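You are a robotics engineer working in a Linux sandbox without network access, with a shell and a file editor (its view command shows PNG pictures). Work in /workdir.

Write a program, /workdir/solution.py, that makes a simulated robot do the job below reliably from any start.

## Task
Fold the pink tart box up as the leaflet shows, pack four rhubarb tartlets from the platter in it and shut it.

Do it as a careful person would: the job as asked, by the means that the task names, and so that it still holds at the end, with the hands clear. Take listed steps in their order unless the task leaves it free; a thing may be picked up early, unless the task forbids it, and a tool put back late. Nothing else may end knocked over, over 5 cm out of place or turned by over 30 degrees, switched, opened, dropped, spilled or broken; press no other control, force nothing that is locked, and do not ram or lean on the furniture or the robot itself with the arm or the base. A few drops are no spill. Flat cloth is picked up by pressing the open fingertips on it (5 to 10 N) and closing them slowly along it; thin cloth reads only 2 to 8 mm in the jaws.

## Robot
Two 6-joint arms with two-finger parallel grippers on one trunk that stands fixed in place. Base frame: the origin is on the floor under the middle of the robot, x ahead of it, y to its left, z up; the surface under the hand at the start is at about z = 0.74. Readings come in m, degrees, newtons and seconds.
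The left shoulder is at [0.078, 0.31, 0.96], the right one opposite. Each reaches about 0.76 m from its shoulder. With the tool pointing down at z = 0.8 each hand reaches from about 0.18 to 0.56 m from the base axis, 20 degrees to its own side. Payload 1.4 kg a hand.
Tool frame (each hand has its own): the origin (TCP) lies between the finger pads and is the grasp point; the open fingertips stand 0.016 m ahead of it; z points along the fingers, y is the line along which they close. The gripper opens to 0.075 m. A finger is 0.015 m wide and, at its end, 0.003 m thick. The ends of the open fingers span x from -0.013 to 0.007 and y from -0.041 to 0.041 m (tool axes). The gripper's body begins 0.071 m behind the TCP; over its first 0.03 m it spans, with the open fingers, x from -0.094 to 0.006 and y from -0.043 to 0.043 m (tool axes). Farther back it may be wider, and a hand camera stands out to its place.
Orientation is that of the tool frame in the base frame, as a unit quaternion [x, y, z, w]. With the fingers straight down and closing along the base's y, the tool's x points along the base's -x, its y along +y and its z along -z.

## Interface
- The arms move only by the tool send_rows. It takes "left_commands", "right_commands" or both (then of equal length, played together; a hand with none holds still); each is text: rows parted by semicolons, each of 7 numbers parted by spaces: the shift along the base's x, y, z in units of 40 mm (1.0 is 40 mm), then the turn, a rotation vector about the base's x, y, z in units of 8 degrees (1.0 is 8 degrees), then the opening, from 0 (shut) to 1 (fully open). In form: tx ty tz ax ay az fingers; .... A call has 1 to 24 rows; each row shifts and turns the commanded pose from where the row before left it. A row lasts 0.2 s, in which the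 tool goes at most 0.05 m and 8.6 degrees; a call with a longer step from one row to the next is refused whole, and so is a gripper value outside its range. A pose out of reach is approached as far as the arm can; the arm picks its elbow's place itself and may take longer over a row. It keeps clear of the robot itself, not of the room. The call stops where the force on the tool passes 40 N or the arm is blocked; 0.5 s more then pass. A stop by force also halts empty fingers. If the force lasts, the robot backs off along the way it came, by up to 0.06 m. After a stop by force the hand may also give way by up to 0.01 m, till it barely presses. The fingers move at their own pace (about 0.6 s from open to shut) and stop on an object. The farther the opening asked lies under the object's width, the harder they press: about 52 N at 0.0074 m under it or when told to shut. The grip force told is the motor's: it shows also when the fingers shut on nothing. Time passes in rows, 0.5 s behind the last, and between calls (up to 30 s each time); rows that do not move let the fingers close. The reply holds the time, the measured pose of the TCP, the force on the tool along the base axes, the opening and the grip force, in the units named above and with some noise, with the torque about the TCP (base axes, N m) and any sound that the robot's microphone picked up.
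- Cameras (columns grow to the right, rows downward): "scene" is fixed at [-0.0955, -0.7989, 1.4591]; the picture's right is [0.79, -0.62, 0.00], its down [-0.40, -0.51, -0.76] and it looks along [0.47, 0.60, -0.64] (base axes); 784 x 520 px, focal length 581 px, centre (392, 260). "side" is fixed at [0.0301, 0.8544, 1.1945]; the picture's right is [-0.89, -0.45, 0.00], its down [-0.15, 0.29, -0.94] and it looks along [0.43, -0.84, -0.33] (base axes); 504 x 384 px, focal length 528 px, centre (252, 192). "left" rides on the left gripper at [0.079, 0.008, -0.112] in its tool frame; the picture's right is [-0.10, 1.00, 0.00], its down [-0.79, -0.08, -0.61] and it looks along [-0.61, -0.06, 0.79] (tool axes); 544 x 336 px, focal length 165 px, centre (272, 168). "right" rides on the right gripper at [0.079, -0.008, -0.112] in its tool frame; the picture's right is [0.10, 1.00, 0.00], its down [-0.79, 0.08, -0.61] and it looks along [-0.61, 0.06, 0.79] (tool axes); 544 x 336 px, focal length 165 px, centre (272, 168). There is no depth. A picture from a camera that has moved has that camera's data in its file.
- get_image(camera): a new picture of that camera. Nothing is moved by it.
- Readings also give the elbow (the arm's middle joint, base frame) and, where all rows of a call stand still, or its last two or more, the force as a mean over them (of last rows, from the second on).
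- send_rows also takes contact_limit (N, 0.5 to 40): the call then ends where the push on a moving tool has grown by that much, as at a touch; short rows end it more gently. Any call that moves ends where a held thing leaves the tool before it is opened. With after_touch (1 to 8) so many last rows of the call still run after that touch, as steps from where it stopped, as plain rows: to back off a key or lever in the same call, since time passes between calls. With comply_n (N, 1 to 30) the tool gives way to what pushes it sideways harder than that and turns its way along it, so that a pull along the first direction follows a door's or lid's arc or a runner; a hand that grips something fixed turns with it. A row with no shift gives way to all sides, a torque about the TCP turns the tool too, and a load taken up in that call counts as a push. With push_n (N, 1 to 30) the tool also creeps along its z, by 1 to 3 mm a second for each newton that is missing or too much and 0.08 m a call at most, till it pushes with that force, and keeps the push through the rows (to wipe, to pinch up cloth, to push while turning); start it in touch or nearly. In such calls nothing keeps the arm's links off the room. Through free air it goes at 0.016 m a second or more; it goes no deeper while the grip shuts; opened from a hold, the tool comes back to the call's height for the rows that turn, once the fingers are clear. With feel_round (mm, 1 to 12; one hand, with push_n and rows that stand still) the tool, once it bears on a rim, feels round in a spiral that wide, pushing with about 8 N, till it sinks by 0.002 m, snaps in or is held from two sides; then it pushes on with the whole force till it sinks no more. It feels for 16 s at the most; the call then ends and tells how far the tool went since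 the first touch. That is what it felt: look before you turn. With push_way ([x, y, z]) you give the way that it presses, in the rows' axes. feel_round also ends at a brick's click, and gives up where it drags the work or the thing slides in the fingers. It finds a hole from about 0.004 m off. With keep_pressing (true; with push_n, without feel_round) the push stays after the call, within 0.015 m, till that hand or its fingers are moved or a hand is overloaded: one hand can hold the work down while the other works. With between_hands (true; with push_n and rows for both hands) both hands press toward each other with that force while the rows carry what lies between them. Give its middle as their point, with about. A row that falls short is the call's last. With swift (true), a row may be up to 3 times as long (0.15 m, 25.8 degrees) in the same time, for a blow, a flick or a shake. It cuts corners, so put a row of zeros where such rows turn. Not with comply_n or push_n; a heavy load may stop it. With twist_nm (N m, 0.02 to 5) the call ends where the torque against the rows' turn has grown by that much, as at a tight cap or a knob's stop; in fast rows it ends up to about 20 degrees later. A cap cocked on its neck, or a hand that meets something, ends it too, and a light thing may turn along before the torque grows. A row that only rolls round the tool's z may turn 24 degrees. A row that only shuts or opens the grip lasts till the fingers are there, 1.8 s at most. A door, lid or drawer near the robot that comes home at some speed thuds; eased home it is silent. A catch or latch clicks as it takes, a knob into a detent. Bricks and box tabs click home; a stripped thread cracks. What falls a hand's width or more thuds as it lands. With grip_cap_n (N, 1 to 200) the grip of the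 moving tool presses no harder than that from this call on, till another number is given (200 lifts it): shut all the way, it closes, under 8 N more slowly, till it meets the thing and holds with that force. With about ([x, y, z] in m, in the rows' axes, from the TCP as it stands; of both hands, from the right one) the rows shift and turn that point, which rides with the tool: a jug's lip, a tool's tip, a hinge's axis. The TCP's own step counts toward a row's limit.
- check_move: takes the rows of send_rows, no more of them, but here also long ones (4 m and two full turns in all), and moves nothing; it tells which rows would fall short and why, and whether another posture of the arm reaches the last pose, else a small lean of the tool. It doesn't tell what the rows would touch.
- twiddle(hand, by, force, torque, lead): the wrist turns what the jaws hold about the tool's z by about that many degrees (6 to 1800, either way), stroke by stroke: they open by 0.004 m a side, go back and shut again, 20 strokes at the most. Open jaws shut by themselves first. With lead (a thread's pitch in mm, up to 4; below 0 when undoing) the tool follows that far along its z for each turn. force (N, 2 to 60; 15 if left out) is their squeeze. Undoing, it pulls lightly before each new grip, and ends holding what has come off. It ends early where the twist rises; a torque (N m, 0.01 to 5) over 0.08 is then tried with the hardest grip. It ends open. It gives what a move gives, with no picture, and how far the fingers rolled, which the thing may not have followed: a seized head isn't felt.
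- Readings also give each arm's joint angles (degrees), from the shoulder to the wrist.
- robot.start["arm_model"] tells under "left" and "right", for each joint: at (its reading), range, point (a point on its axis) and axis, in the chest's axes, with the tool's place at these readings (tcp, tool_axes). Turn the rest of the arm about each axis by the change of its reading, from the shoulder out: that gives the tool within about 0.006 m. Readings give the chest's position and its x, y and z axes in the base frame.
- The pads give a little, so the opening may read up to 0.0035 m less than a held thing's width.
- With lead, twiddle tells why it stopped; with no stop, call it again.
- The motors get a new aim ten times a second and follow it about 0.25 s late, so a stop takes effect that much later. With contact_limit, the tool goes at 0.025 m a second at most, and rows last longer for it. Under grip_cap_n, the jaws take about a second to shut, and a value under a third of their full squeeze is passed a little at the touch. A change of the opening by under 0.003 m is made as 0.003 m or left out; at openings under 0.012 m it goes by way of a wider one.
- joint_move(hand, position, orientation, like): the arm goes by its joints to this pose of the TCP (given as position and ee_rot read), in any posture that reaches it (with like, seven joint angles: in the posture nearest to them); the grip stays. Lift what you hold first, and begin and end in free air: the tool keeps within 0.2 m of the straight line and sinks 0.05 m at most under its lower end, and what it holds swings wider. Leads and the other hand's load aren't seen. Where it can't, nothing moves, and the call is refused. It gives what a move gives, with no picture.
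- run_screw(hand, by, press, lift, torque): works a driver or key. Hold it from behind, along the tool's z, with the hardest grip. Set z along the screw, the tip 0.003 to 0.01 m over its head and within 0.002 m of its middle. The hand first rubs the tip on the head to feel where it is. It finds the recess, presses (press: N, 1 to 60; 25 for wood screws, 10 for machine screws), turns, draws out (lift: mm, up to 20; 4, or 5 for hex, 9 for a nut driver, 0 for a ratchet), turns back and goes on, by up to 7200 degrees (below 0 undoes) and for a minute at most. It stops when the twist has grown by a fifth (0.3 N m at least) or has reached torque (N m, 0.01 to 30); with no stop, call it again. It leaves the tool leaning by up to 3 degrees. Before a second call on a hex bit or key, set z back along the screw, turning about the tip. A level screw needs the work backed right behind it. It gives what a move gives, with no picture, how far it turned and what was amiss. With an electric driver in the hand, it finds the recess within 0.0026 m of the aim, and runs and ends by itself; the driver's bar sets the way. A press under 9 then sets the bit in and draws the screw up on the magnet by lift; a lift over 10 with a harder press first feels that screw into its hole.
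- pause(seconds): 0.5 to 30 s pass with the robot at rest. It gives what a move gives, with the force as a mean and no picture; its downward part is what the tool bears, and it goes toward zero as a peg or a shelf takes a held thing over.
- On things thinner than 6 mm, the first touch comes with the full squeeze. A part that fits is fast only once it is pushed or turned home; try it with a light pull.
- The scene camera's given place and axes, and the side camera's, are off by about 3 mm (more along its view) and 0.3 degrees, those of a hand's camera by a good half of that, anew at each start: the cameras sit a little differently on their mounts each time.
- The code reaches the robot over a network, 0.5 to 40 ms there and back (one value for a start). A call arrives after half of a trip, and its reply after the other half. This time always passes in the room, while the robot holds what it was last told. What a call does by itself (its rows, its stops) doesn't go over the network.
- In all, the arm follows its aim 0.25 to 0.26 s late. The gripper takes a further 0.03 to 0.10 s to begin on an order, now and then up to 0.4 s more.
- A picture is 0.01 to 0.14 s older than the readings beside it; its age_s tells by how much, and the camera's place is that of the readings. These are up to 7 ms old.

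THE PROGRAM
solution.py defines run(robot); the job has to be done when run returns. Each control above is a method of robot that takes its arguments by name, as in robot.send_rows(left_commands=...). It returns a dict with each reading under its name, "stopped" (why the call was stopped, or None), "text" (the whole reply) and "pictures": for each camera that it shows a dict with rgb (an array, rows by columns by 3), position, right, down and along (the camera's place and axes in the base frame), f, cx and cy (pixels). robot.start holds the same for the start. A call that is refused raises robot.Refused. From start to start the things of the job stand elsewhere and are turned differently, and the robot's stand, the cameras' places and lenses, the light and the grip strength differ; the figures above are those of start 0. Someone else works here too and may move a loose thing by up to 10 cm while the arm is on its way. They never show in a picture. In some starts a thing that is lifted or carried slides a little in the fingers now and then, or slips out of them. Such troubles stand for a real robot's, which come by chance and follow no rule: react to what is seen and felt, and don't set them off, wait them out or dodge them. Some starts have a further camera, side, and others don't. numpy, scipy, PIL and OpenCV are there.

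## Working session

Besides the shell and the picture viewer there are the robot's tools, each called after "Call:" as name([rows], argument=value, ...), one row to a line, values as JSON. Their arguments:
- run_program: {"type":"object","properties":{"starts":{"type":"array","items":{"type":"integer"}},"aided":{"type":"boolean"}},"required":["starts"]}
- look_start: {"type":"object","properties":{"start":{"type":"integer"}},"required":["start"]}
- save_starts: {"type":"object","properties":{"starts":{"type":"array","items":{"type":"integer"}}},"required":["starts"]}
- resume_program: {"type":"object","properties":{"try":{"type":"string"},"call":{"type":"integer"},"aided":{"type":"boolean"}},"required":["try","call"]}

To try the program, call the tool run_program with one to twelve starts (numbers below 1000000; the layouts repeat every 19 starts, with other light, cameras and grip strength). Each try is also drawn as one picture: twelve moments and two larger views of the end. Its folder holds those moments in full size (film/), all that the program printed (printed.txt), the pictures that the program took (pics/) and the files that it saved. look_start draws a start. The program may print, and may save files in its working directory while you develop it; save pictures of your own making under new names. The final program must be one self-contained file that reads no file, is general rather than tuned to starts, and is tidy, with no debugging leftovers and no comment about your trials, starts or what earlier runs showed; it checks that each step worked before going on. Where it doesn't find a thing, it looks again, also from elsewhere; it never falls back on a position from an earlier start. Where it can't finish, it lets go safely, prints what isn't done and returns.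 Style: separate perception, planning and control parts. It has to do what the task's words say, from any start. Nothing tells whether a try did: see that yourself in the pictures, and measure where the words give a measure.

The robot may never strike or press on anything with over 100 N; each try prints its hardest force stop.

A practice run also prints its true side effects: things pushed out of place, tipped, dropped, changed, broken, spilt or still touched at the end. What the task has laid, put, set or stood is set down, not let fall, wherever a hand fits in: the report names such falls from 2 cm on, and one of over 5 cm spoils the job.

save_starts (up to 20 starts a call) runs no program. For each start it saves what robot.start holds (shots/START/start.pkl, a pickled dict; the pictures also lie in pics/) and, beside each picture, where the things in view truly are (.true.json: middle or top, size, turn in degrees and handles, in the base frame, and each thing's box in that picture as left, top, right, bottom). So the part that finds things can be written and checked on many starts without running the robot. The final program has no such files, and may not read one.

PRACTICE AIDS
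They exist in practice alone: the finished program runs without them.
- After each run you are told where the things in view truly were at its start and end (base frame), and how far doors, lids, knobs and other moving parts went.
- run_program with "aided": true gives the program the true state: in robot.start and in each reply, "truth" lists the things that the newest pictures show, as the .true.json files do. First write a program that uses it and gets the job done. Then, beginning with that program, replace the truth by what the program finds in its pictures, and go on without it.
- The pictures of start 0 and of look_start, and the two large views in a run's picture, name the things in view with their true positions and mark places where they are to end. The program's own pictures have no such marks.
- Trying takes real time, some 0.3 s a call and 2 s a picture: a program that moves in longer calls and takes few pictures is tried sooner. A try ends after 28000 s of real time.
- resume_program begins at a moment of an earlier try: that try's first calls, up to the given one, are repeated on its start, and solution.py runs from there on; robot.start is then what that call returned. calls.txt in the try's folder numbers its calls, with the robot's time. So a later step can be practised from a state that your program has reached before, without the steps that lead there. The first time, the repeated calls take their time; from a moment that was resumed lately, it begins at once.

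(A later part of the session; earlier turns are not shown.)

Call:
run_program(starts=[200,201,202,203,204,205,206,207,208,209,210,211])

```text
start 200: the program ran to its end; ended at 1038 s after 549 calls; force stops 0; side effects: none; picture: runs/094_start200/film.png
truly, at the start (base frame, m): pink tart box middle [0.483, -0.305, 0.741], turned 156.0 degrees; rhubarb tartlet middle [0.597, 0.005, 0.76], turned -177.0 degrees; pink tart box inside top [0.482, -0.307, 0.743], turned 156.0 degrees; rhubarb tartlet middle [0.65, 0.082, 0.76], turned -103.0 degrees; rhubarb tartlet middle [0.577, 0.132, 0.76], turned -140.0 degrees; rhubarb tartlet middle [0.524, 0.054, 0.76], turned 146.0 degrees; pink tart box right front ear middle [0.428, -0.153, 0.741], turned to -0.0 degrees (shut 90.0, open 0.0); pink tart box right side middle [0.381, -0.26, 0.741], turned to 0.0 degrees (shut 90.0, open 0.0); platter middle [0.587, 0.068, 0.744], turned -34.0 degrees; pink tart box right back ear middle [0.334, -0.367, 0.741], turned to 0.0 degrees (shut 90.0, open 0.0); pink tart box front wall middle [0.53, -0.199, 0.741], turned to -0.0 degrees (shut 90.0, open 0.0); pink tart box wall top middle [0.542, -0.173, 0.741], turned to -0.0 degrees (shut 90.0, open 0.0); pink tart box inner wall middle [0.553, -0.147, 0.741], turned to 0.0 degrees (shut 90.0, open 0.0); pink tart box back wall middle [0.436, -0.412, 0.741], turned to -0.0 degrees (shut 90.0, open 0.0); pink tart box right lid wing middle [0.296, -0.476, 0.741], turned to 0.0 degrees (shut 90.0, open 0.0); pink tart box left front ear middle [0.632, -0.243, 0.741], turned to -0.0 degrees (shut 90.0, open 0.0)
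truly, at the end (base frame, m): pink tart box middle [0.367, -0.143, 0.741], turned -169.0 degrees; pink tart box inside top [0.367, -0.145, 0.743], turned -169.0 degrees; pink tart box right back ear middle [0.326, -0.241, 0.767], turned to 89.6 degrees (shut 90.0, open 0.0); pink tart box back wall middle [0.385, -0.234, 0.767], turned to 87.6 degrees (shut 90.0, open 0.0); pink tart box right lid wing middle [0.288, -0.163, 0.769], turned to 92.8 degrees (shut 90.0, open 0.0); pink tart box right side middle [0.282, -0.159, 0.767], turned to 89.6 degrees (shut 90.0, open 0.0); pink tart box lid middle [0.369, -0.15, 0.788], turned to 94.5 degrees (shut 90.0, open 0.0); pink tart box left side middle [0.452, -0.127, 0.767], turned to 89.6 degrees (shut 90.0, open 0.0); pink tart box wall top middle [0.35, -0.056, 0.792], turned to 85.6 degrees (shut 90.0, open 0.0); pink tart box lid flap middle [0.352, -0.064, 0.764], turned to 85.2 degrees (shut 90.0, open 0.0); pink tart box inner wall middle [0.351, -0.06, 0.767], turned to 93.6 degrees (shut 90.0, open 0.0); pink tart box front wall middle [0.35, -0.053, 0.767], turned to 89.4 degrees (shut 90.0, open 0.0); gift crate middle [0.645, 0.47, 0.76], turned -90.0 degrees
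truly, parts that move: pink tart box right front ear turns from 90 (shut) to 0 (open) degrees: -0 at the start, -0.5 to 154 on the way, 89.6 at the end; pink tart box right side turns from 90 (shut) to 0 (open) degrees: 0 at the start, 0 to 134.5 on the way, 89.6 at the end; pink tart box right back ear turns from 90 (shut) to 0 (open) degrees: 0 at the start, -0.4 to 158.5 on the way, 89.6 at the end; pink tart box front wall turns from 90 (shut) to 0 (open) degrees: -0 at the start, -1.8 to 90.7 on the way, 89.4 at the end; pink tart box wall top turns from 90 (shut) to 0 (open) degrees: -0 at the start, -0.1 to 88.1 on the way, 85.6 at the end; pink tart box inner wall turns from 90 (shut) to 0 (open) degrees: 0 at the start, -0.1 to 134.7 on the way, 93.6 at the end; pink tart box back wall turns from 90 (shut) to 0 (open) degrees: -0 at the start, -1.3 to 90.5 on the way, 87.6 at the end; pink tart box right lid wing turns from 90 (shut) to 0 (open) degrees: 0 at the start, 0 to 161.7 on the way, 92.8 at the end
packing tartlet 2: the tartlet is not where it was
The box is folded, packed and shut.

start 201: the program ran to its end; ended at 1144 s after 584 calls; force stops 1, the hardest at 40 N; side effects: none; picture: runs/094_start201/film.png
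truly, at the start (base frame, m): pink tart box middle [0.384, -0.123, 0.741], turned 165.0 degrees; rhubarb tartlet middle [0.254, 0.225, 0.76], turned 79.0 degrees; pink tart box inside top [0.384, -0.125, 0.743], turned 165.0 degrees; rhubarb tartlet middle [0.383, 0.215, 0.76], turned 116.0 degrees; rhubarb tartlet middle [0.32, 0.284, 0.76], turned 42.0 degrees; rhubarb tartlet middle [0.317, 0.156, 0.76], turned 153.0 degrees; platter middle [0.318, 0.22, 0.744], turned -138.0 degrees; pink tart box right front ear middle [0.307, 0.019, 0.741], turned to -0.0 degrees (shut 90.0, open 0.0); pink tart box right side middle [0.276, -0.095, 0.741], turned to 0.0 degrees (shut 90.0, open 0.0); pink tart box front wall middle [0.414, -0.011, 0.741], turned to -0.0 degrees (shut 90.0, open 0.0); pink tart box wall top middle [0.421, 0.017, 0.741], turned to -0.0 degrees (shut 90.0, open 0.0); pink tart box inner wall middle [0.429, 0.044, 0.741], turned to 0.0 degrees (shut 90.0, open 0.0); pink tart box right back ear middle [0.247, -0.207, 0.741], turned to 0.0 degrees (shut 90.0, open 0.0); pink tart box back wall middle [0.354, -0.236, 0.741], turned to -0.0 degrees (shut 90.0, open 0.0); pink tart box left front ear middle [0.522, -0.038, 0.741], turned to -0.0 degrees (shut 90.0, open 0.0); pink tart box left side middle [0.492, -0.152, 0.741], turned to 0.0 degrees (shut 90.0, open 0.0)
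truly, at the end (base frame, m): pink tart box middle [0.384, -0.123, 0.741], turned -167.0 degrees; pink tart box inside top [0.384, -0.125, 0.743], turned -167.0 degrees; pink tart box right back ear middle [0.347, -0.222, 0.767], turned to 89.6 degrees (shut 90.0, open 0.0); platter middle [0.318, 0.22, 0.744], turned -138.0 degrees; pink tart box back wall middle [0.405, -0.213, 0.767], turned to 87.9 degrees (shut 90.0, open 0.0); pink tart box right lid wing middle [0.306, -0.145, 0.769], turned to 94.3 degrees (shut 90.0, open 0.0); pink tart box right side middle [0.299, -0.143, 0.767], turned to 89.6 degrees (shut 90.0, open 0.0); pink tart box lid middle [0.385, -0.13, 0.788], turned to 94.3 degrees (shut 90.0, open 0.0); gift crate middle [0.495, 0.62, 0.76], turned -90.0 degrees; pink tart box left side middle [0.468, -0.104, 0.767], turned to 89.6 degrees (shut 90.0, open 0.0); pink tart box wall top middle [0.364, -0.037, 0.792], turned to 85.9 degrees (shut 90.0, open 0.0); pink tart box lid flap middle [0.366, -0.045, 0.764], turned to 85.5 degrees (shut 90.0, open 0.0); pink tart box inner wall middle [0.365, -0.041, 0.767], turned to 93.3 degrees (shut 90.0, open 0.0); pink tart box front wall middle [0.363, -0.034, 0.767], turned to 89.4 degrees (shut 90.0, open 0.0)
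truly, parts that move: pink tart box right front ear turns from 90 (shut) to 0 (open) degrees: -0 at the start, -0.7 to 157.1 on the way, 89.6 at the end; pink tart box right side turns from 90 (shut) to 0 (open) degrees: 0 at the start, 0 to 132.5 on the way, 89.6 at the end; pink tart box front wall turns from 90 (shut) to 0 (open) degrees: -0 at the start, -2.8 to 90.7 on the way, 89.4 at the end; pink tart box wall top turns from 90 (shut) to 0 (open) degrees: -0 at the start, -4.6 to 88.6 on the way, 85.9 at the end; pink tart box inner wall turns from 90 (shut) to 0 (open) degrees: 0 at the start, 0 to 138.3 on the way, 93.3 at the end; pink tart box right back ear turns from 90 (shut) to 0 (open) degrees: 0 at the start, -0.7 to 157.8 on the way, 89.6 at the end; pink tart box back wall turns from 90 (shut) to 0 (open) degrees: -0 at the start, -1.8 to 90.5 on the way, 87.9 at the end; pink tart box left front ear turns from 90 (shut) to 0 (open) degrees: -0 at the start, -0 to 144.4 on the way, 89.6 at the end
folding the near panel: the jaws are empty
folding the near wing panel: the jaws are empty
The box is folded, packed and shut.

start 202: the program ran to its end; ended at 1092 s after 557 calls; force stops 0; side effects: none; picture: runs/094_start202/film.png
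truly, at the start (base frame, m): pink tart box middle [0.481, -0.307, 0.741], turned 173.0 degrees; rhubarb tartlet middle [0.453, 0.078, 0.76], turned -16.0 degrees; pink tart box inside top [0.481, -0.308, 0.743], turned 173.0 degrees; rhubarb tartlet middle [0.342, 0.013, 0.76], turned 95.0 degrees; rhubarb tartlet middle [0.368, 0.103, 0.76], turned 21.0 degrees; rhubarb tartlet middle [0.426, -0.012, 0.76], turned 58.0 degrees; platter middle [0.397, 0.046, 0.744], turned 164.0 degrees; pink tart box right side middle [0.37, -0.293, 0.741], turned to 0.0 degrees (shut 90.0, open 0.0); pink tart box right front ear middle [0.384, -0.177, 0.741], turned to -0.0 degrees (shut 90.0, open 0.0); pink tart box right back ear middle [0.356, -0.409, 0.741], turned to 0.0 degrees (shut 90.0, open 0.0); pink tart box front wall middle [0.495, -0.191, 0.741], turned to -0.0 degrees (shut 90.0, open 0.0); pink tart box wall top middle [0.498, -0.163, 0.741], turned to -0.0 degrees (shut 90.0, open 0.0); pink tart box inner wall middle [0.502, -0.135, 0.741], turned to 0.0 degrees (shut 90.0, open 0.0); pink tart box back wall middle [0.467, -0.423, 0.741], turned to -0.0 degrees (shut 90.0, open 0.0); pink tart box left side middle [0.592, -0.32, 0.741], turned to 0.0 degrees (shut 90.0, open 0.0); pink tart box left front ear middle [0.606, -0.204, 0.741], turned to -0.0 degrees (shut 90.0, open 0.0)
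truly, at the end (base frame, m): pink tart box middle [0.39, -0.208, 0.741], turned -161.0 degrees; pink tart box inside top [0.391, -0.21, 0.743], turned -161.0 degrees; pink tart box right back ear middle [0.363, -0.311, 0.767], turned to 89.7 degrees (shut 90.0, open 0.0); pink tart box right lid wing middle [0.315, -0.239, 0.769], turned to 91.4 degrees (shut 90.0, open 0.0); pink tart box right side middle [0.308, -0.236, 0.767], turned to 89.6 degrees (shut 90.0, open 0.0); pink tart box back wall middle [0.42, -0.296, 0.767], turned to 87.6 degrees (shut 90.0, open 0.0); pink tart box lid middle [0.393, -0.215, 0.788], turned to 94.5 degrees (shut 90.0, open 0.0); pink tart box left back ear middle [0.474, -0.273, 0.767], turned to 89.7 degrees (shut 90.0, open 0.0); pink tart box wall top middle [0.362, -0.124, 0.792], turned to 84.3 degrees (shut 90.0, open 0.0); pink tart box lid flap middle [0.365, -0.132, 0.764], turned to 85.2 degrees (shut 90.0, open 0.0); pink tart box left lid wing middle [0.469, -0.186, 0.769], turned to 91.8 degrees (shut 90.0, open 0.0); pink tart box inner wall middle [0.363, -0.128, 0.768], turned to 94.9 degrees (shut 90.0, open 0.0); pink tart box front wall middle [0.361, -0.121, 0.767], turned to 89.5 degrees (shut 90.0, open 0.0); pink tart box left side middle [0.472, -0.18, 0.767], turned to 89.6 degrees (shut 90.0, open 0.0); gift crate middle [0.595, 0.47, 0.76], turned -90.0 degrees; platter middle [0.397, 0.046, 0.744], turned 164.0 degrees
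truly, parts that move: pink tart box right side turns from 90 (shut) to 0 (open) degrees: 0 at the start, 0 to 133.5 on the way, 89.6 at the end; pink tart box right front ear turns from 90 (shut) to 0 (open) degrees: -0 at the start, -1.6 to 158.2 on the way, 89.6 at the end; pink tart box right back ear turns from 90 (shut) to 0 (open) degrees: 0 at the start, 0 to 158.3 on the way, 89.7 at the end; pink tart box front wall turns from 90 (shut) to 0 (open) degrees: -0 at the start, -1.7 to 90.7 on the way, 89.5 at the end; pink tart box wall top turns from 90 (shut) to 0 (open) degrees: -0 at the start, -0 to 87.5 on the way, 84.3 at the end; pink tart box inner wall turns from 90 (shut) to 0 (open) degrees: 0 at the start, 0 to 137.6 on the way, 94.9 at the end; pink tart box back wall turns from 90 (shut) to 0 (open) degrees: -0 at the start, -1.7 to 90.5 on the way, 87.6 at the end; pink tart box left side turns from 90 (shut) to 0 (open) degrees: 0 at the start, 0 to 130.7 on the way, 89.6 at the end
The box is folded, packed and shut.

start 203: the program ran to its end; ended at 1107 s after 575 calls; force stops 0; side effects: none; picture: runs/094_start203/film.png
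truly, at the start (base frame, m): pink tart box middle [0.372, -0.057, 0.741], turned 167.0 degrees; rhubarb tartlet middle [0.413, 0.36, 0.76], turned -4.0 degrees; pink tart box inside top [0.372, -0.058, 0.743], turned 167.0 degrees; rhubarb tartlet middle [0.417, 0.232, 0.76], turned 33.0 degrees; rhubarb tartlet middle [0.351, 0.29, 0.76], turned 70.0 degrees; rhubarb tartlet middle [0.479, 0.302, 0.76], turned -41.0 degrees; pink tart box right side middle [0.263, -0.032, 0.741], turned to 0.0 degrees (shut 90.0, open 0.0); pink tart box right front ear middle [0.289, 0.082, 0.741], turned to -0.0 degrees (shut 90.0, open 0.0); pink tart box front wall middle [0.398, 0.057, 0.741], turned to -0.0 degrees (shut 90.0, open 0.0); pink tart box wall top middle [0.404, 0.085, 0.741], turned to -0.0 degrees (shut 90.0, open 0.0); platter middle [0.415, 0.296, 0.744], turned 139.0 degrees; pink tart box right back ear middle [0.238, -0.146, 0.741], turned to 0.0 degrees (shut 90.0, open 0.0); pink tart box inner wall middle [0.41, 0.112, 0.741], turned to 0.0 degrees (shut 90.0, open 0.0); pink tart box back wall middle [0.346, -0.171, 0.741], turned to -0.0 degrees (shut 90.0, open 0.0); pink tart box left side middle [0.481, -0.081, 0.741], turned to 0.0 degrees (shut 90.0, open 0.0); pink tart box left front ear middle [0.507, 0.033, 0.741], turned to -0.0 degrees (shut 90.0, open 0.0)
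truly, at the end (base frame, m): pink tart box middle [0.401, -0.089, 0.741], turned -161.0 degrees; pink tart box inside top [0.401, -0.09, 0.743], turned -161.0 degrees; platter middle [0.415, 0.296, 0.744], turned 139.0 degrees; pink tart box right back ear middle [0.375, -0.192, 0.766], turned to 89.5 degrees (shut 90.0, open 0.0); pink tart box back wall middle [0.432, -0.176, 0.767], turned to 87.6 degrees (shut 90.0, open 0.0); pink tart box right lid wing middle [0.326, -0.12, 0.769], turned to 93.5 degrees (shut 90.0, open 0.0); pink tart box right side middle [0.319, -0.118, 0.767], turned to 90.1 degrees (shut 90.0, open 0.0); pink tart box lid middle [0.403, -0.095, 0.789], turned to 94.2 degrees (shut 90.0, open 0.0); gift crate middle [0.495, 0.67, 0.76], turned -90.0 degrees
truly, parts that move: pink tart box right side turns from 90 (shut) to 0 (open) degrees: 0 at the start, 0 to 132.7 on the way, 90.1 at the end; pink tart box right front ear turns from 90 (shut) to 0 (open) degrees: -0 at the start, -0.1 to 146.7 on the way, 89.6 at the end; pink tart box front wall turns from 90 (shut) to 0 (open) degrees: -0 at the start, -2 to 90.7 on the way, 89.5 at the end; pink tart box wall top turns from 90 (shut) to 0 (open) degrees: -0 at the start, -1.3 to 88.9 on the way, 83.8 at the end; pink tart box right back ear turns from 90 (shut) to 0 (open) degrees: 0 at the start, -0.5 to 158.4 on the way, 89.5 at the end; pink tart box inner wall turns from 90 (shut) to 0 (open) degrees: 0 at the start, -0.2 to 135.5 on the way, 95.3 at the end; pink tart box back wall turns from 90 (shut) to 0 (open) degrees: -0 at the start, -1.4 to 90.5 on the way, 87.6 at the end; pink tart box left side turns from 90 (shut) to 0 (open) degrees: 0 at the start, 0 to 133.5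 on the way, 89.5 at the end
folding the far wing panel: the jaws are empty
packing tartlet 4: the tartlet is not in the jaws
The box is folded, packed and shut.

start 204: the program ran to its end; ended at 1032 s after 533 calls; force stops 0; side effects: none; picture: runs/094_start204/film.png
truly, at the start (base frame, m): pink tart box middle [0.362, -0.175, 0.741], turned 149.0 degrees; rhubarb tartlet middle [0.434, 0.24, 0.76], turned 11.0 degrees; pink tart box inside top [0.361, -0.176, 0.743], turned 149.0 degrees; rhubarb tartlet middle [0.526, 0.224, 0.76], turned -63.0 degrees; rhubarb tartlet middle [0.511, 0.137, 0.76], turned -100.0 degrees; rhubarb tartlet middle [0.419, 0.153, 0.76], turned -26.0 degrees; platter middle [0.472, 0.189, 0.744], turned 80.0 degrees; pink tart box right side middle [0.266, -0.118, 0.741], turned to 0.0 degrees (shut 90.0, open 0.0); pink tart box right front ear middle [0.326, -0.017, 0.741], turned to -0.0 degrees (shut 90.0, open 0.0); pink tart box right back ear middle [0.207, -0.218, 0.741], turned to 0.0 degrees (shut 90.0, open 0.0); pink tart box front wall middle [0.421, -0.074, 0.741], turned to -0.0 degrees (shut 90.0, open 0.0); pink tart box wall top middle [0.436, -0.05, 0.741], turned to -0.0 degrees (shut 90.0, open 0.0); pink tart box inner wall middle [0.45, -0.026, 0.741], turned to 0.0 degrees (shut 90.0, open 0.0); pink tart box back wall middle [0.303, -0.275, 0.741], turned to -0.0 degrees (shut 90.0, open 0.0); pink tart box left side middle [0.458, -0.232, 0.741], turned to -0.0 degrees (shut 90.0, open 0.0); pink tart box left front ear middle [0.518, -0.131, 0.741], turned to -0.0 degrees (shut 90.0, open 0.0)
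truly, at the end (base frame, m): pink tart box middle [0.347, -0.175, 0.741], turned -164.0 degrees; pink tart box inside top [0.347, -0.177, 0.743], turned -164.0 degrees; pink tart box right back ear middle [0.314, -0.276, 0.767], turned to 89.6 degrees (shut 90.0, open 0.0); pink tart box back wall middle [0.372, -0.264, 0.767], turned to 87.6 degrees (shut 90.0, open 0.0); pink tart box right lid wing middle [0.27, -0.201, 0.769], turned to 91.4 degrees (shut 90.0, open 0.0); pink tart box right side middle [0.263, -0.198, 0.767], turned to 89.6 degrees (shut 90.0, open 0.0); pink tart box lid middle [0.349, -0.182, 0.788], turned to 94.5 degrees (shut 90.0, open 0.0); pink tart box left side middle [0.43, -0.152, 0.767], turned to 89.6 degrees (shut 90.0, open 0.0); pink tart box wall top middle [0.323, -0.09, 0.792], turned to 86.1 degrees (shut 90.0, open 0.0); pink tart box lid flap middle [0.325, -0.098, 0.764], turned to 85.2 degrees (shut 90.0, open 0.0); platter middle [0.473, 0.189, 0.744], turned 80.0 degrees; pink tart box inner wall middle [0.324, -0.094, 0.767], turned to 93.0 degrees (shut 90.0, open 0.0); pink tart box front wall middle [0.322, -0.087, 0.767], turned to 89.4 degrees (shut 90.0, open 0.0); gift crate middle [0.545, 0.57, 0.76], turned -90.0 degrees
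truly, parts that move: pink tart box right side turns from 90 (shut) to 0 (open) degrees: 0 at the start, 0 to 132.3 on the way, 89.6 at the end; pink tart box right front ear turns from 90 (shut) to 0 (open) degrees: -0 at the start, -1.1 to 146.3 on the way, 88.4 at the end; pink tart box right back ear turns from 90 (shut) to 0 (open) degrees: 0 at the start, -0.6 to 158.6 on the way, 89.6 at the end; pink tart box front wall turns from 90 (shut) to 0 (open) degrees: -0 at the start, -5 to 90.7 on the way, 89.4 at the end; pink tart box wall top turns from 90 (shut) to 0 (open) degrees: -0 at the start, -2.9 to 88.8 on the way, 86.1 at the end; pink tart box inner wall turns from 90 (shut) to 0 (open) degrees: 0 at the start, 0 to 134.8 on the way, 93 at the end; pink tart box back wall turns from 90 (shut) to 0 (open) degrees: -0 at the start, -1.6 to 90.5 on the way, 87.6 at the end; pink tart box left side turns from 90 (shut) to 0 (open) degrees: -0 at the start, -0 to 132.9 on the way, 89.6 at the end
folding the inner panel: the jaws are empty
folding the near front ear: the box is not seen clearly
The box is folded, packed and shut.

start 205: the program ran to its end; ended at 1156 s after 584 calls; force stops 0; side effects: none; picture: runs/094_start205/film.png
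truly, at the start (base frame, m): pink tart box middle [0.35, -0.138, 0.741], turned 176.0 degrees; rhubarb tartlet middle [0.497, 0.259, 0.76], turned -78.0 degrees; pink tart box inside top [0.35, -0.14, 0.743], turned 176.0 degrees; rhubarb tartlet middle [0.395, 0.18, 0.76], turned 171.0 degrees; rhubarb tartlet middle [0.482, 0.166, 0.76], turned -152.0 degrees; rhubarb tartlet middle [0.41, 0.273, 0.76], turned -115.0 degrees; pink tart box right front ear middle [0.247, -0.014, 0.741], turned to -0.0 degrees (shut 90.0, open 0.0); pink tart box front wall middle [0.358, -0.022, 0.741], turned to -0.0 degrees (shut 90.0, open 0.0); pink tart box wall top middle [0.36, 0.006, 0.741], turned to -0.0 degrees (shut 90.0, open 0.0); platter middle [0.446, 0.219, 0.744], turned -9.0 degrees; pink tart box inner wall middle [0.362, 0.034, 0.741], turned to 0.0 degrees (shut 90.0, open 0.0); pink tart box right side middle [0.239, -0.131, 0.741], turned to 0.0 degrees (shut 90.0, open 0.0); pink tart box left front ear middle [0.47, -0.029, 0.741], turned to -0.0 degrees (shut 90.0, open 0.0); pink tart box right back ear middle [0.231, -0.247, 0.741], turned to 0.0 degrees (shut 90.0, open 0.0); pink tart box left side middle [0.462, -0.146, 0.741], turned to 0.0 degrees (shut 90.0, open 0.0); pink tart box back wall middle [0.342, -0.255, 0.741], turned to -0.0 degrees (shut 90.0, open 0.0)
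truly, at the end (base frame, m): pink tart box middle [0.368, -0.044, 0.741], turned -167.0 degrees; pink tart box inside top [0.368, -0.046, 0.743], turned -167.0 degrees; platter middle [0.446, 0.219, 0.744], turned -9.0 degrees; pink tart box right back ear middle [0.332, -0.144, 0.766], turned to 89.5 degrees (shut 90.0, open 0.0); pink tart box back wall middle [0.39, -0.134, 0.767], turned to 87.6 degrees (shut 90.0, open 0.0); pink tart box right lid wing middle [0.29, -0.067, 0.769], turned to 92.6 degrees (shut 90.0, open 0.0); pink tart box right side middle [0.284, -0.064, 0.767], turned to 90.4 degrees (shut 90.0, open 0.0); pink tart box wall top middle [0.347, 0.042, 0.792], turned to 79.0 degrees (shut 90.0, open 0.0); pink tart box lid middle [0.37, -0.051, 0.788], turned to 94.5 degrees (shut 90.0, open 0.0); gift crate middle [0.545, 0.62, 0.76], turned -90.0 degrees; pink tart box front wall middle [0.347, 0.045, 0.767], turned to 89.5 degrees (shut 90.0, open 0.0); pink tart box inner wall middle [0.348, 0.038, 0.768], turned to 100.0 degrees (shut 90.0, open 0.0); pink tart box lid flap middle [0.349, 0.034, 0.764], turned to 85.2 degrees (shut 90.0, open 0.0)
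truly, parts that move: pink tart box right front ear turns from 90 (shut) to 0 (open) degrees: -0 at the start, -0.2 to 155.7 on the way, 89.6 at the end; pink tart box front wall turns from 90 (shut) to 0 (open) degrees: -0 at the start, -2.1 to 90.6 on the way, 89.5 at the end; pink tart box wall top turns from 90 (shut) to 0 (open) degrees: -0 at the start, -1 to 83.3 on the way, 79 at the end; pink tart box inner wall turns from 90 (shut) to 0 (open) degrees: 0 at the start, 0 to 122.7 on the way, 100 at the end; pink tart box right side turns from 90 (shut) to 0 (open) degrees: 0 at the start, 0 to 131.9 on the way, 90.4 at the end; pink tart box left front ear turns from 90 (shut) to 0 (open) degrees: -0 at the start, -0 to 145.5 on the way, 89.6 at the end; pink tart box right back ear turns from 90 (shut) to 0 (open) degrees: 0 at the start, -0.4 to 158.2 on the way, 89.5 at the end; pink tart box left side turns from 90 (shut) to 0 (open) degrees: 0 at the start, 0 to 131.4 on the way, 89.6 at the end
folding the far panel: the jaws are empty
The box is folded, packed and shut.

start 206: the program ran to its end; ended at 1129 s after 588 calls; force stops 1, the hardest at 53 N; side effects: none; picture: runs/094_start206/film.png
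truly, at the start (base frame, m): pink tart box middle [0.365, -0.046, 0.741], turned -169.0 degrees; rhubarb tartlet middle [0.386, 0.232, 0.76], turned -79.0 degrees; pink tart box inside top [0.365, -0.047, 0.743], turned -169.0 degrees; rhubarb tartlet middle [0.37, 0.319, 0.76], turned -42.0 degrees; rhubarb tartlet middle [0.294, 0.215, 0.76], turned -5.0 degrees; rhubarb tartlet middle [0.278, 0.302, 0.76], turned 32.0 degrees; pink tart box right front ear middle [0.233, 0.049, 0.741], turned to -0.0 degrees (shut 90.0, open 0.0); platter middle [0.332, 0.267, 0.744], turned 101.0 degrees; pink tart box front wall middle [0.343, 0.069, 0.741], turned to -0.0 degrees (shut 90.0, open 0.0); pink tart box wall top middle [0.338, 0.097, 0.741], turned to -0.0 degrees (shut 90.0, open 0.0); pink tart box inner wall middle [0.333, 0.124, 0.741], turned to 0.0 degrees (shut 90.0, open 0.0); pink tart box right side middle [0.255, -0.066, 0.741], turned to 0.0 degrees (shut 90.0, open 0.0); pink tart box left front ear middle [0.453, 0.09, 0.741], turned to -0.0 degrees (shut 90.0, open 0.0); pink tart box left side middle [0.474, -0.025, 0.741], turned to 0.0 degrees (shut 90.0, open 0.0); pink tart box right back ear middle [0.276, -0.18, 0.741], turned to 0.0 degrees (shut 90.0, open 0.0); pink tart box back wall middle [0.386, -0.161, 0.741], turned to -0.0 degrees (shut 90.0, open 0.0)
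truly, at the end (base frame, m): pink tart box middle [0.402, -0.118, 0.741], turned -168.0 degrees; pink tart box inside top [0.403, -0.12, 0.743], turned -168.0 degrees; platter middle [0.332, 0.267, 0.744], turned 101.0 degrees; pink tart box right back ear middle [0.364, -0.217, 0.767], turned to 89.7 degrees (shut 90.0, open 0.0); pink tart box back wall middle [0.422, -0.209, 0.767], turned to 87.5 degrees (shut 90.0, open 0.0); pink tart box right lid wing middle [0.325, -0.139, 0.771], turned to 94.0 degrees (shut 90.0, open 0.0); pink tart box right side middle [0.318, -0.137, 0.767], turned to 89.3 degrees (shut 90.0, open 0.0); pink tart box lid middle [0.404, -0.125, 0.791], turned to 92.8 degrees (shut 90.0, open 0.0); pink tart box left side middle [0.487, -0.099, 0.767], turned to 89.4 degrees (shut 90.0, open 0.0); pink tart box wall top middle [0.383, -0.032, 0.792], turned to 77.6 degrees (shut 90.0, open 0.0); pink tart box lid flap middle [0.385, -0.04, 0.77], turned to 86.9 degrees (shut 90.0, open 0.0); pink tart box inner wall middle [0.384, -0.035, 0.768], turned to 101.4 degrees (shut 90.0, open 0.0); pink tart box front wall middle [0.383, -0.029, 0.767], turned to 89.6 degrees (shut 90.0, open 0.0); gift crate middle [0.545, 0.67, 0.76], turned -90.0 degrees
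truly, parts that move: pink tart box right front ear turns from 90 (shut) to 0 (open) degrees: -0 at the start, -0.7 to 158.1 on the way, 89.6 at the end; pink tart box front wall turns from 90 (shut) to 0 (open) degrees: -0 at the start, -2.3 to 90.7 on the way, 89.6 at the end; pink tart box wall top turns from 90 (shut) to 0 (open) degrees: -0 at the start, -0 to 83.7 on the way, 77.6 at the end; pink tart box inner wall turns from 90 (shut) to 0 (open) degrees: 0 at the start, -0.3 to 139.4 on the way, 101.4 at the end; pink tart box right side turns from 90 (shut) to 0 (open) degrees: 0 at the start, 0 to 134.4 on the way, 89.3 at the end; pink tart box left front ear turns from 90 (shut) to 0 (open) degrees: -0 at the start, -0.2 to 128.9 on the way, 89.6 at the end; pink tart box left side turns from 90 (shut) to 0 (open) degrees: 0 at the start, 0 to 134.1 on the way, 89.4 at the end; pink tart box right back ear turns from 90 (shut) to 0 (open) degrees: 0 at the start, -0.2 to 158.8 on the way, 89.7 at the end
folding the far panel: the push was stopped
folding the far wing panel: the jaws are empty
The box is folded, packed and shut.

start 207: the program ran to its end; ended at 1125 s after 605 calls; force stops 2, the hardest at 53 N; side effects: none; picture: runs/094_start207/film.png
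truly, at the start (base frame, m): pink tart box middle [0.358, -0.273, 0.741], turned 168.0 degrees; rhubarb tartlet middle [0.445, 0.079, 0.76], turned 148.0 degrees; pink tart box inside top [0.357, -0.275, 0.743], turned 168.0 degrees; rhubarb tartlet middle [0.33, 0.021, 0.76], turned 111.0 degrees; rhubarb tartlet middle [0.355, 0.105, 0.76], turned 74.0 degrees; rhubarb tartlet middle [0.42, -0.006, 0.76], turned -175.0 degrees; pink tart box right side middle [0.248, -0.251, 0.741], turned to 0.0 degrees (shut 90.0, open 0.0); gift crate middle [0.545, 0.47, 0.76], turned -90.0 degrees; pink tart box right back ear middle [0.225, -0.364, 0.741], turned to 0.0 degrees (shut 90.0, open 0.0); pink tart box right front ear middle [0.272, -0.136, 0.741], turned to -0.0 degrees (shut 90.0, open 0.0); pink tart box front wall middle [0.381, -0.159, 0.741], turned to -0.0 degrees (shut 90.0, open 0.0); pink tart box back wall middle [0.334, -0.388, 0.741], turned to -0.0 degrees (shut 90.0, open 0.0); pink tart box wall top middle [0.387, -0.131, 0.741], turned to -0.0 degrees (shut 90.0, open 0.0); pink tart box left side middle [0.467, -0.296, 0.741], turned to 0.0 degrees (shut 90.0, open 0.0); pink tart box inner wall middle [0.393, -0.104, 0.741], turned to 0.0 degrees (shut 90.0, open 0.0); pink tart box left back ear middle [0.443, -0.41, 0.741], turned to 0.0 degrees (shut 90.0, open 0.0)
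truly, at the end (base frame, m): pink tart box middle [0.318, -0.201, 0.741], turned -171.0 degrees; pink tart box inside top [0.318, -0.203, 0.743], turned -171.0 degrees; pink tart box right back ear middle [0.275, -0.298, 0.767], turned to 89.6 degrees (shut 90.0, open 0.0); pink tart box back wall middle [0.333, -0.292, 0.767], turned to 87.6 degrees (shut 90.0, open 0.0); pink tart box lid middle [0.319, -0.208, 0.788], turned to 94.5 degrees (shut 90.0, open 0.0); pink tart box right lid wing middle [0.238, -0.219, 0.769], turned to 91.3 degrees (shut 90.0, open 0.0); pink tart box right side middle [0.232, -0.215, 0.767], turned to 89.6 degrees (shut 90.0, open 0.0); pink tart box left side middle [0.403, -0.187, 0.767], turned to 89.6 degrees (shut 90.0, open 0.0); pink tart box wall top middle [0.303, -0.114, 0.792], turned to 85.5 degrees (shut 90.0, open 0.0); pink tart box lid flap middle [0.305, -0.122, 0.764], turned to 85.2 degrees (shut 90.0, open 0.0); gift crate middle [0.545, 0.47, 0.76], turned -90.0 degrees; pink tart box inner wall middle [0.304, -0.117, 0.767], turned to 93.7 degrees (shut 90.0, open 0.0); pink tart box front wall middle [0.303, -0.11, 0.767], turned to 89.4 degrees (shut 90.0, open 0.0); platter middle [0.387, 0.05, 0.744], turned -106.0 degrees
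truly, parts that move: pink tart box right side turns from 90 (shut) to 0 (open) degrees: 0 at the start, 0 to 134.3 on the way, 89.6 at the end; pink tart box right back ear turns from 90 (shut) to 0 (open) degrees: 0 at the start, -0.8 to 157.9 on the way, 89.6 at the end; pink tart box right front ear turns from 90 (shut) to 0 (open) degrees: -0 at the start, -0.4 to 157.2 on the way, 89.6 at the end; pink tart box front wall turns from 90 (shut) to 0 (open) degrees: -0 at the start, -3.4 to 90.7 on the way, 89.4 at the end; pink tart box back wall turns from 90 (shut) to 0 (open) degrees: -0 at the start, -1.9 to 90.5 on the way, 87.6 at the end; pink tart box wall top turns from 90 (shut) to 0 (open) degrees: -0 at the start, -0.7 to 88 on the way, 85.5 at the end; pink tart box left side turns from 90 (shut) to 0 (open) degrees: 0 at the start, 0 to 131.4 on the way, 89.6 at the end; pink tart box inner wall turns from 90 (shut) to 0 (open) degrees: 0 at the start, 0 to 137.8 on the way, 93.7 at the end
folding the far panel: the jaws are empty
folding the near wing panel: the jaws are empty
folding the near wing panel: the squeeze was stopped
folding the flap panel: the jaws are empty
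The box is folded, packed and shut.

start 208: the program ran to its end; ended at 1129 s after 546 calls; force stops 0; side effects: none; picture: runs/094_start208/film.png
truly, at the start (base frame, m): pink tart box middle [0.425, -0.121, 0.741], turned 173.0 degrees; rhubarb tartlet middle [0.453, 0.21, 0.76], turned 46.0 degrees; pink tart box inside top [0.425, -0.123, 0.743], turned 173.0 degrees; rhubarb tartlet middle [0.376, 0.252, 0.76], turned 83.0 degrees; rhubarb tartlet middle [0.421, 0.334, 0.76], turned 9.0 degrees; rhubarb tartlet middle [0.498, 0.293, 0.76], turned -28.0 degrees; pink tart box right front ear middle [0.329, 0.009, 0.741], turned to -0.0 degrees (shut 90.0, open 0.0); pink tart box right side middle [0.314, -0.108, 0.741], turned to 0.0 degrees (shut 90.0, open 0.0); platter middle [0.437, 0.272, 0.744], turned 152.0 degrees; pink tart box front wall middle [0.439, -0.005, 0.741], turned to -0.0 degrees (shut 90.0, open 0.0); pink tart box wall top middle [0.443, 0.023, 0.741], turned to -0.0 degrees (shut 90.0, open 0.0); pink tart box inner wall middle [0.446, 0.05, 0.741], turned to 0.0 degrees (shut 90.0, open 0.0); pink tart box right back ear middle [0.3, -0.223, 0.741], turned to 0.0 degrees (shut 90.0, open 0.0); pink tart box back wall middle [0.411, -0.237, 0.741], turned to -0.0 degrees (shut 90.0, open 0.0); pink tart box left front ear middle [0.55, -0.018, 0.741], turned to -0.0 degrees (shut 90.0, open 0.0); pink tart box left side middle [0.536, -0.135, 0.741], turned to 0.0 degrees (shut 90.0, open 0.0)
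truly, at the end (base frame, m): pink tart box middle [0.394, -0.062, 0.741], turned -160.0 degrees; pink tart box inside top [0.395, -0.064, 0.743], turned -160.0 degrees; platter middle [0.437, 0.272, 0.744], turned 152.0 degrees; pink tart box right back ear middle [0.369, -0.165, 0.767], turned to 89.6 degrees (shut 90.0, open 0.0); pink tart box back wall middle [0.426, -0.149, 0.767], turned to 87.6 degrees (shut 90.0, open 0.0); pink tart box right lid wing middle [0.32, -0.094, 0.769], turned to 93.0 degrees (shut 90.0, open 0.0); pink tart box right side middle [0.313, -0.092, 0.767], turned to 89.6 degrees (shut 90.0, open 0.0); pink tart box lid middle [0.397, -0.069, 0.788], turned to 94.5 degrees (shut 90.0, open 0.0); pink tart box wall top middle [0.364, 0.021, 0.792], turned to 87.1 degrees (shut 90.0, open 0.0); pink tart box front wall middle [0.363, 0.024, 0.767], turned to 89.4 degrees (shut 90.0, open 0.0); gift crate middle [0.545, 0.67, 0.76], turned -90.0 degrees; pink tart box inner wall middle [0.366, 0.018, 0.767], turned to 92.1 degrees (shut 90.0, open 0.0)
truly, parts that move: pink tart box right front ear turns from 90 (shut) to 0 (open) degrees: -0 at the start, -0 to 158.6 on the way, 89.6 at the end; pink tart box right side turns from 90 (shut) to 0 (open) degrees: 0 at the start, 0 to 132 on the way, 89.6 at the end; pink tart box front wall turns from 90 (shut) to 0 (open) degrees: -0 at the start, -1.8 to 91.2 on the way, 89.4 at the end; pink tart box wall top turns from 90 (shut) to 0 (open) degrees: -0 at the start, -0.1 to 90.8 on the way, 87.1 at the end; pink tart box inner wall turns from 90 (shut) to 0 (open) degrees: 0 at the start, -0.4 to 135.7 on the way, 92.1 at the end; pink tart box right back ear turns from 90 (shut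) to 0 (open) degrees: 0 at the start, -0.2 to 157.8 on the way, 89.6 at the end; pink tart box back wall turns from 90 (shut) to 0 (open) degrees: -0 at the start, -1.8 to 90.5 on the way, 87.6 at the end; pink tart box left front ear turns from 90 (shut) to 0 (open) degrees: -0 at the start, -0 to 157.5 on the way, 89.6 at the end
folding the flap panel: the jaws are empty
The box is folded, packed and shut.

start 209: the program ran to its end; ended at 1095 s after 581 calls; force stops 2, the hardest at 42 N; side effects: none; picture: runs/094_start209/film.png
truly, at the start (base frame, m): pink tart box middle [0.414, -0.271, 0.741], turned 175.0 degrees; rhubarb tartlet middle [0.417, 0.175, 0.76], turned -40.0 degrees; pink tart box inside top [0.414, -0.273, 0.743], turned 175.0 degrees; rhubarb tartlet middle [0.463, 0.093, 0.76], turned -114.0 degrees; rhubarb tartlet middle [0.386, 0.05, 0.76], turned -151.0 degrees; rhubarb tartlet middle [0.34, 0.132, 0.76], turned -77.0 degrees; pink tart box right front ear middle [0.313, -0.144, 0.741], turned to -0.0 degrees (shut 90.0, open 0.0); platter middle [0.402, 0.112, 0.744], turned 29.0 degrees; pink tart box front wall middle [0.424, -0.155, 0.741], turned to -0.0 degrees (shut 90.0, open 0.0); pink tart box wall top middle [0.427, -0.126, 0.741], turned to -0.0 degrees (shut 90.0, open 0.0); pink tart box inner wall middle [0.429, -0.098, 0.741], turned to 0.0 degrees (shut 90.0, open 0.0); pink tart box right side middle [0.303, -0.261, 0.741], turned to 0.0 degrees (shut 90.0, open 0.0); pink tart box left front ear middle [0.535, -0.164, 0.741], turned to -0.0 degrees (shut 90.0, open 0.0); pink tart box left side middle [0.525, -0.281, 0.741], turned to 0.0 degrees (shut 90.0, open 0.0); pink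 tart box right back ear middle [0.293, -0.377, 0.741], turned to 0.0 degrees (shut 90.0, open 0.0); pink tart box back wall middle [0.404, -0.387, 0.741], turned to -0.0 degrees (shut 90.0, open 0.0)
truly, at the end (base frame, m): pink tart box middle [0.393, -0.122, 0.741], turned -161.0 degrees; pink tart box inside top [0.393, -0.124, 0.743], turned -161.0 degrees; pink tart box right back ear middle [0.366, -0.225, 0.767], turned to 89.5 degrees (shut 90.0, open 0.0); pink tart box back wall middle [0.423, -0.21, 0.767], turned to 87.6 degrees (shut 90.0, open 0.0); gift crate middle [0.495, 0.47, 0.76], turned -90.0 degrees; pink tart box right lid wing middle [0.317, -0.153, 0.769], turned to 92.1 degrees (shut 90.0, open 0.0); pink tart box right side middle [0.311, -0.151, 0.767], turned to 89.6 degrees (shut 90.0, open 0.0); pink tart box lid middle [0.395, -0.129, 0.789], turned to 94.2 degrees (shut 90.0, open 0.0); platter middle [0.402, 0.112, 0.744], turned 29.0 degrees; pink tart box left lid wing middle [0.471, -0.1, 0.769], turned to 92.5 degrees (shut 90.0, open 0.0); pink tart box wall top middle [0.364, -0.039, 0.792], turned to 85.3 degrees (shut 90.0, open 0.0); pink tart box left side middle [0.475, -0.094, 0.767], turned to 89.6 degrees (shut 90.0, open 0.0); pink tart box lid flap middle [0.367, -0.046, 0.765], turned to 85.5 degrees (shut 90.0, open 0.0); pink tart box inner wall middle [0.365, -0.042, 0.767], turned to 93.8 degrees (shut 90.0, open 0.0); pink tart box front wall middle [0.363, -0.035, 0.767], turned to 89.4 degrees (shut 90.0, open 0.0)
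truly, parts that move: pink tart box right front ear turns from 90 (shut) to 0 (open) degrees: -0 at the start, -0.3 to 158.5 on the way, 89.6 at the end; pink tart box front wall turns from 90 (shut) to 0 (open) degrees: -0 at the start, -1 to 90.7 on the way, 89.4 at the end; pink tart box wall top turns from 90 (shut) to 0 (open) degrees: -0 at the start, -1.5 to 90.5 on the way, 85.3 at the end; pink tart box inner wall turns from 90 (shut) to 0 (open) degrees: 0 at the start, -0.1 to 138.7 on the way, 93.8 at the end; pink tart box right side turns from 90 (shut) to 0 (open) degrees: 0 at the start, 0 to 134.3 on the way, 89.6 at the end; pink tart box left front ear turns from 90 (shut) to 0 (open) degrees: -0 at the start, -0 to 157.6 on the way, 89.6 at the end; pink tart box left side turns from 90 (shut) to 0 (open) degrees: 0 at the start, 0 to 130.8 on the way, 89.6 at the end; pink tart box right back ear turns from 90 (shut) to 0 (open) degrees: 0 at the start, -0.5 to 158.2 on the way, 89.5 at the end
folding the near panel: the squeeze was stopped
folding the far panel: the squeeze was stopped
The box is folded, packed and shut.

start 210: the program ran to its end; ended at 1137 s after 595 calls; force stops 0; side effects: none; picture: runs/094_start210/film.png
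truly, at the start (base frame, m): pink tart box middle [0.315, -0.185, 0.741], turned -179.0 degrees; rhubarb tartlet middle [0.262, 0.155, 0.76], turned 71.0 degrees; pink tart box inside top [0.315, -0.187, 0.743], turned -179.0 degrees; rhubarb tartlet middle [0.323, 0.227, 0.76], turned -3.0 degrees; rhubarb tartlet middle [0.39, 0.171, 0.76], turned -40.0 degrees; rhubarb tartlet middle [0.329, 0.099, 0.76], turned 34.0 degrees; pink tart box front wall middle [0.313, -0.068, 0.741], turned to -0.0 degrees (shut 90.0, open 0.0); pink tart box wall top middle [0.312, -0.04, 0.741], turned to -0.0 degrees (shut 90.0, open 0.0); pink tart box inner wall middle [0.311, -0.012, 0.741], turned to 0.0 degrees (shut 90.0, open 0.0); pink tart box left front ear middle [0.424, -0.065, 0.741], turned to -0.0 degrees (shut 90.0, open 0.0); pink tart box right front ear middle [0.201, -0.07, 0.741], turned to -0.0 degrees (shut 90.0, open 0.0); pink tart box left side middle [0.427, -0.182, 0.741], turned to 0.0 degrees (shut 90.0, open 0.0); pink tart box right side middle [0.204, -0.187, 0.741], turned to 0.0 degrees (shut 90.0, open 0.0); platter middle [0.326, 0.163, 0.744], turned 140.0 degrees; pink tart box back wall middle [0.318, -0.302, 0.741], turned to -0.0 degrees (shut 90.0, open 0.0); pink tart box left back ear middle [0.429, -0.298, 0.741], turned to 0.0 degrees (shut 90.0, open 0.0)
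truly, at the end (base frame, m): pink tart box middle [0.372, -0.166, 0.741], turned -168.0 degrees; pink tart box inside top [0.372, -0.167, 0.743], turned -168.0 degrees; pink tart box right back ear middle [0.333, -0.264, 0.767], turned to 89.6 degrees (shut 90.0, open 0.0); pink tart box back wall middle [0.391, -0.256, 0.767], turned to 87.6 degrees (shut 90.0, open 0.0); pink tart box right lid wing middle [0.293, -0.187, 0.769], turned to 90.2 degrees (shut 90.0, open 0.0); pink tart box right side middle [0.287, -0.184, 0.767], turned to 89.6 degrees (shut 90.0, open 0.0); pink tart box lid middle [0.373, -0.172, 0.788], turned to 94.6 degrees (shut 90.0, open 0.0); platter middle [0.326, 0.163, 0.744], turned 140.0 degrees; gift crate middle [0.495, 0.57, 0.76], turned -90.0 degrees; pink tart box left side middle [0.456, -0.147, 0.767], turned to 89.6 degrees (shut 90.0, open 0.0); pink tart box wall top middle [0.353, -0.079, 0.792], turned to 85.9 degrees (shut 90.0, open 0.0); pink tart box lid flap middle [0.355, -0.087, 0.764], turned to 85.2 degrees (shut 90.0, open 0.0); pink tart box inner wall middle [0.354, -0.083, 0.767], turned to 93.3 degrees (shut 90.0, open 0.0); pink tart box front wall middle [0.352, -0.076, 0.767], turned to 89.4 degrees (shut 90.0, open 0.0)
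truly, parts that move: pink tart box front wall turns from 90 (shut) to 0 (open) degrees: -0 at the start, -3.1 to 90.7 on the way, 89.4 at the end; pink tart box wall top turns from 90 (shut) to 0 (open) degrees: -0 at the start, -1.2 to 88.5 on the way, 85.9 at the end; pink tart box inner wall turns from 90 (shut) to 0 (open) degrees: 0 at the start, -0.1 to 135.6 on the way, 93.3 at the end; pink tart box left front ear turns from 90 (shut) to 0 (open) degrees: -0 at the start, -0.9 to 157.7 on the way, 89.6 at the end; pink tart box right front ear turns from 90 (shut) to 0 (open) degrees: -0 at the start, -0.9 to 158.5 on the way, 89.6 at the end; pink tart box left side turns from 90 (shut) to 0 (open) degrees: 0 at the start, 0 to 132.6 on the way, 89.6 at the end; pink tart box right side turns from 90 (shut) to 0 (open) degrees: 0 at the start, 0 to 132.1 on the way, 89.6 at the end; pink tart box back wall turns from 90 (shut) to 0 (open) degrees: -0 at the start, -1.9 to 90.5 on the way, 87.6 at the end
folding the far panel: the jaws are empty
folding the inner panel: the jaws are empty
The box is folded, packed and shut.

start 211: the program ran to its end; ended at 1118 s after 570 calls; force stops 0; side effects: none; picture: runs/094_start211/film.png
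truly, at the start (base frame, m): pink tart box middle [0.346, -0.143, 0.741], turned 167.0 degrees; rhubarb tartlet middle [0.348, 0.15, 0.76], turned -87.0 degrees; pink tart box inside top [0.345, -0.145, 0.743], turned 167.0 degrees; rhubarb tartlet middle [0.344, 0.238, 0.76], turned -50.0 degrees; rhubarb tartlet middle [0.254, 0.146, 0.76], turned -13.0 degrees; rhubarb tartlet middle [0.25, 0.234, 0.76], turned 24.0 degrees; platter middle [0.299, 0.192, 0.744], turned 93.0 degrees; pink tart box right side middle [0.237, -0.119, 0.741], turned to 0.0 degrees (shut 90.0, open 0.0); pink tart box front wall middle [0.371, -0.029, 0.741], turned to -0.0 degrees (shut 90.0, open 0.0); pink tart box right front ear middle [0.263, -0.004, 0.741], turned to -0.0 degrees (shut 90.0, open 0.0); pink tart box wall top middle [0.377, -0.001, 0.741], turned to -0.0 degrees (shut 90.0, open 0.0); pink tart box inner wall middle [0.384, 0.026, 0.741], turned to 0.0 degrees (shut 90.0, open 0.0); pink tart box left side middle [0.455, -0.167, 0.741], turned to 0.0 degrees (shut 90.0, open 0.0); pink tart box back wall middle [0.32, -0.257, 0.741], turned to -0.0 degrees (shut 90.0, open 0.0); pink tart box left front ear middle [0.48, -0.052, 0.741], turned to -0.0 degrees (shut 90.0, open 0.0); pink tart box right back ear middle [0.212, -0.232, 0.741], turned to 0.0 degrees (shut 90.0, open 0.0)
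truly, at the end (base frame, m): pink tart box middle [0.39, -0.162, 0.741], turned -164.0 degrees; pink tart box inside top [0.39, -0.163, 0.743], turned -164.0 degrees; pink tart box right back ear middle [0.357, -0.263, 0.767], turned to 89.7 degrees (shut 90.0, open 0.0); pink tart box back wall middle [0.415, -0.251, 0.767], turned to 87.7 degrees (shut 90.0, open 0.0); pink tart box right lid wing middle [0.313, -0.188, 0.769], turned to 92.7 degrees (shut 90.0, open 0.0); pink tart box right side middle [0.306, -0.185, 0.767], turned to 89.6 degrees (shut 90.0, open 0.0); platter middle [0.299, 0.192, 0.744], turned 93.0 degrees; pink tart box lid middle [0.392, -0.169, 0.788], turned to 94.5 degrees (shut 90.0, open 0.0); pink tart box left lid wing middle [0.469, -0.144, 0.769], turned to 93.6 degrees (shut 90.0, open 0.0); pink tart box wall top middle [0.365, -0.077, 0.792], turned to 87.6 degrees (shut 90.0, open 0.0); gift crate middle [0.495, 0.62, 0.76], turned -90.0 degrees; pink tart box left side middle [0.473, -0.138, 0.767], turned to 89.6 degrees (shut 90.0, open 0.0); pink tart box lid flap middle [0.368, -0.085, 0.764], turned to 85.2 degrees (shut 90.0, open 0.0); pink tart box inner wall middle [0.367, -0.08, 0.767], turned to 91.6 degrees (shut 90.0, open 0.0); pink tart box front wall middle [0.365, -0.073, 0.767], turned to 89.4 degrees (shut 90.0, open 0.0)
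truly, parts that move: pink tart box right side turns from 90 (shut) to 0 (open) degrees: 0 at the start, 0 to 133.4 on the way, 89.6 at the end; pink tart box front wall turns from 90 (shut) to 0 (open) degrees: -0 at the start, -2.1 to 90.7 on the way, 89.4 at the end; pink tart box right front ear turns from 90 (shut) to 0 (open) degrees: -0 at the start, -0.2 to 158.3 on the way, 89.6 at the end; pink tart box wall top turns from 90 (shut) to 0 (open) degrees: -0 at the start, -0.2 to 89 on the way, 87.6 at the end; pink tart box inner wall turns from 90 (shut) to 0 (open) degrees: 0 at the start, 0 to 138.8 on the way, 91.6 at the end; pink tart box left side turns from 90 (shut) to 0 (open) degrees: 0 at the start, 0 to 131.6 on the way, 89.6 at the end; pink tart box back wall turns from 90 (shut) to 0 (open) degrees: -0 at the start, -1.3 to 90.5 on the way, 87.7 at the end; pink tart box left front ear turns from 90 (shut) to 0 (open) degrees: -0 at the start, -0.2 to 157.3 on the way, 89.6 at the end
folding the near panel: the jaws are empty
folding the inner panel: the jaws are empty
packing tartlet 4: the tartlet is not where it was
The box is folded, packed and shut.
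```

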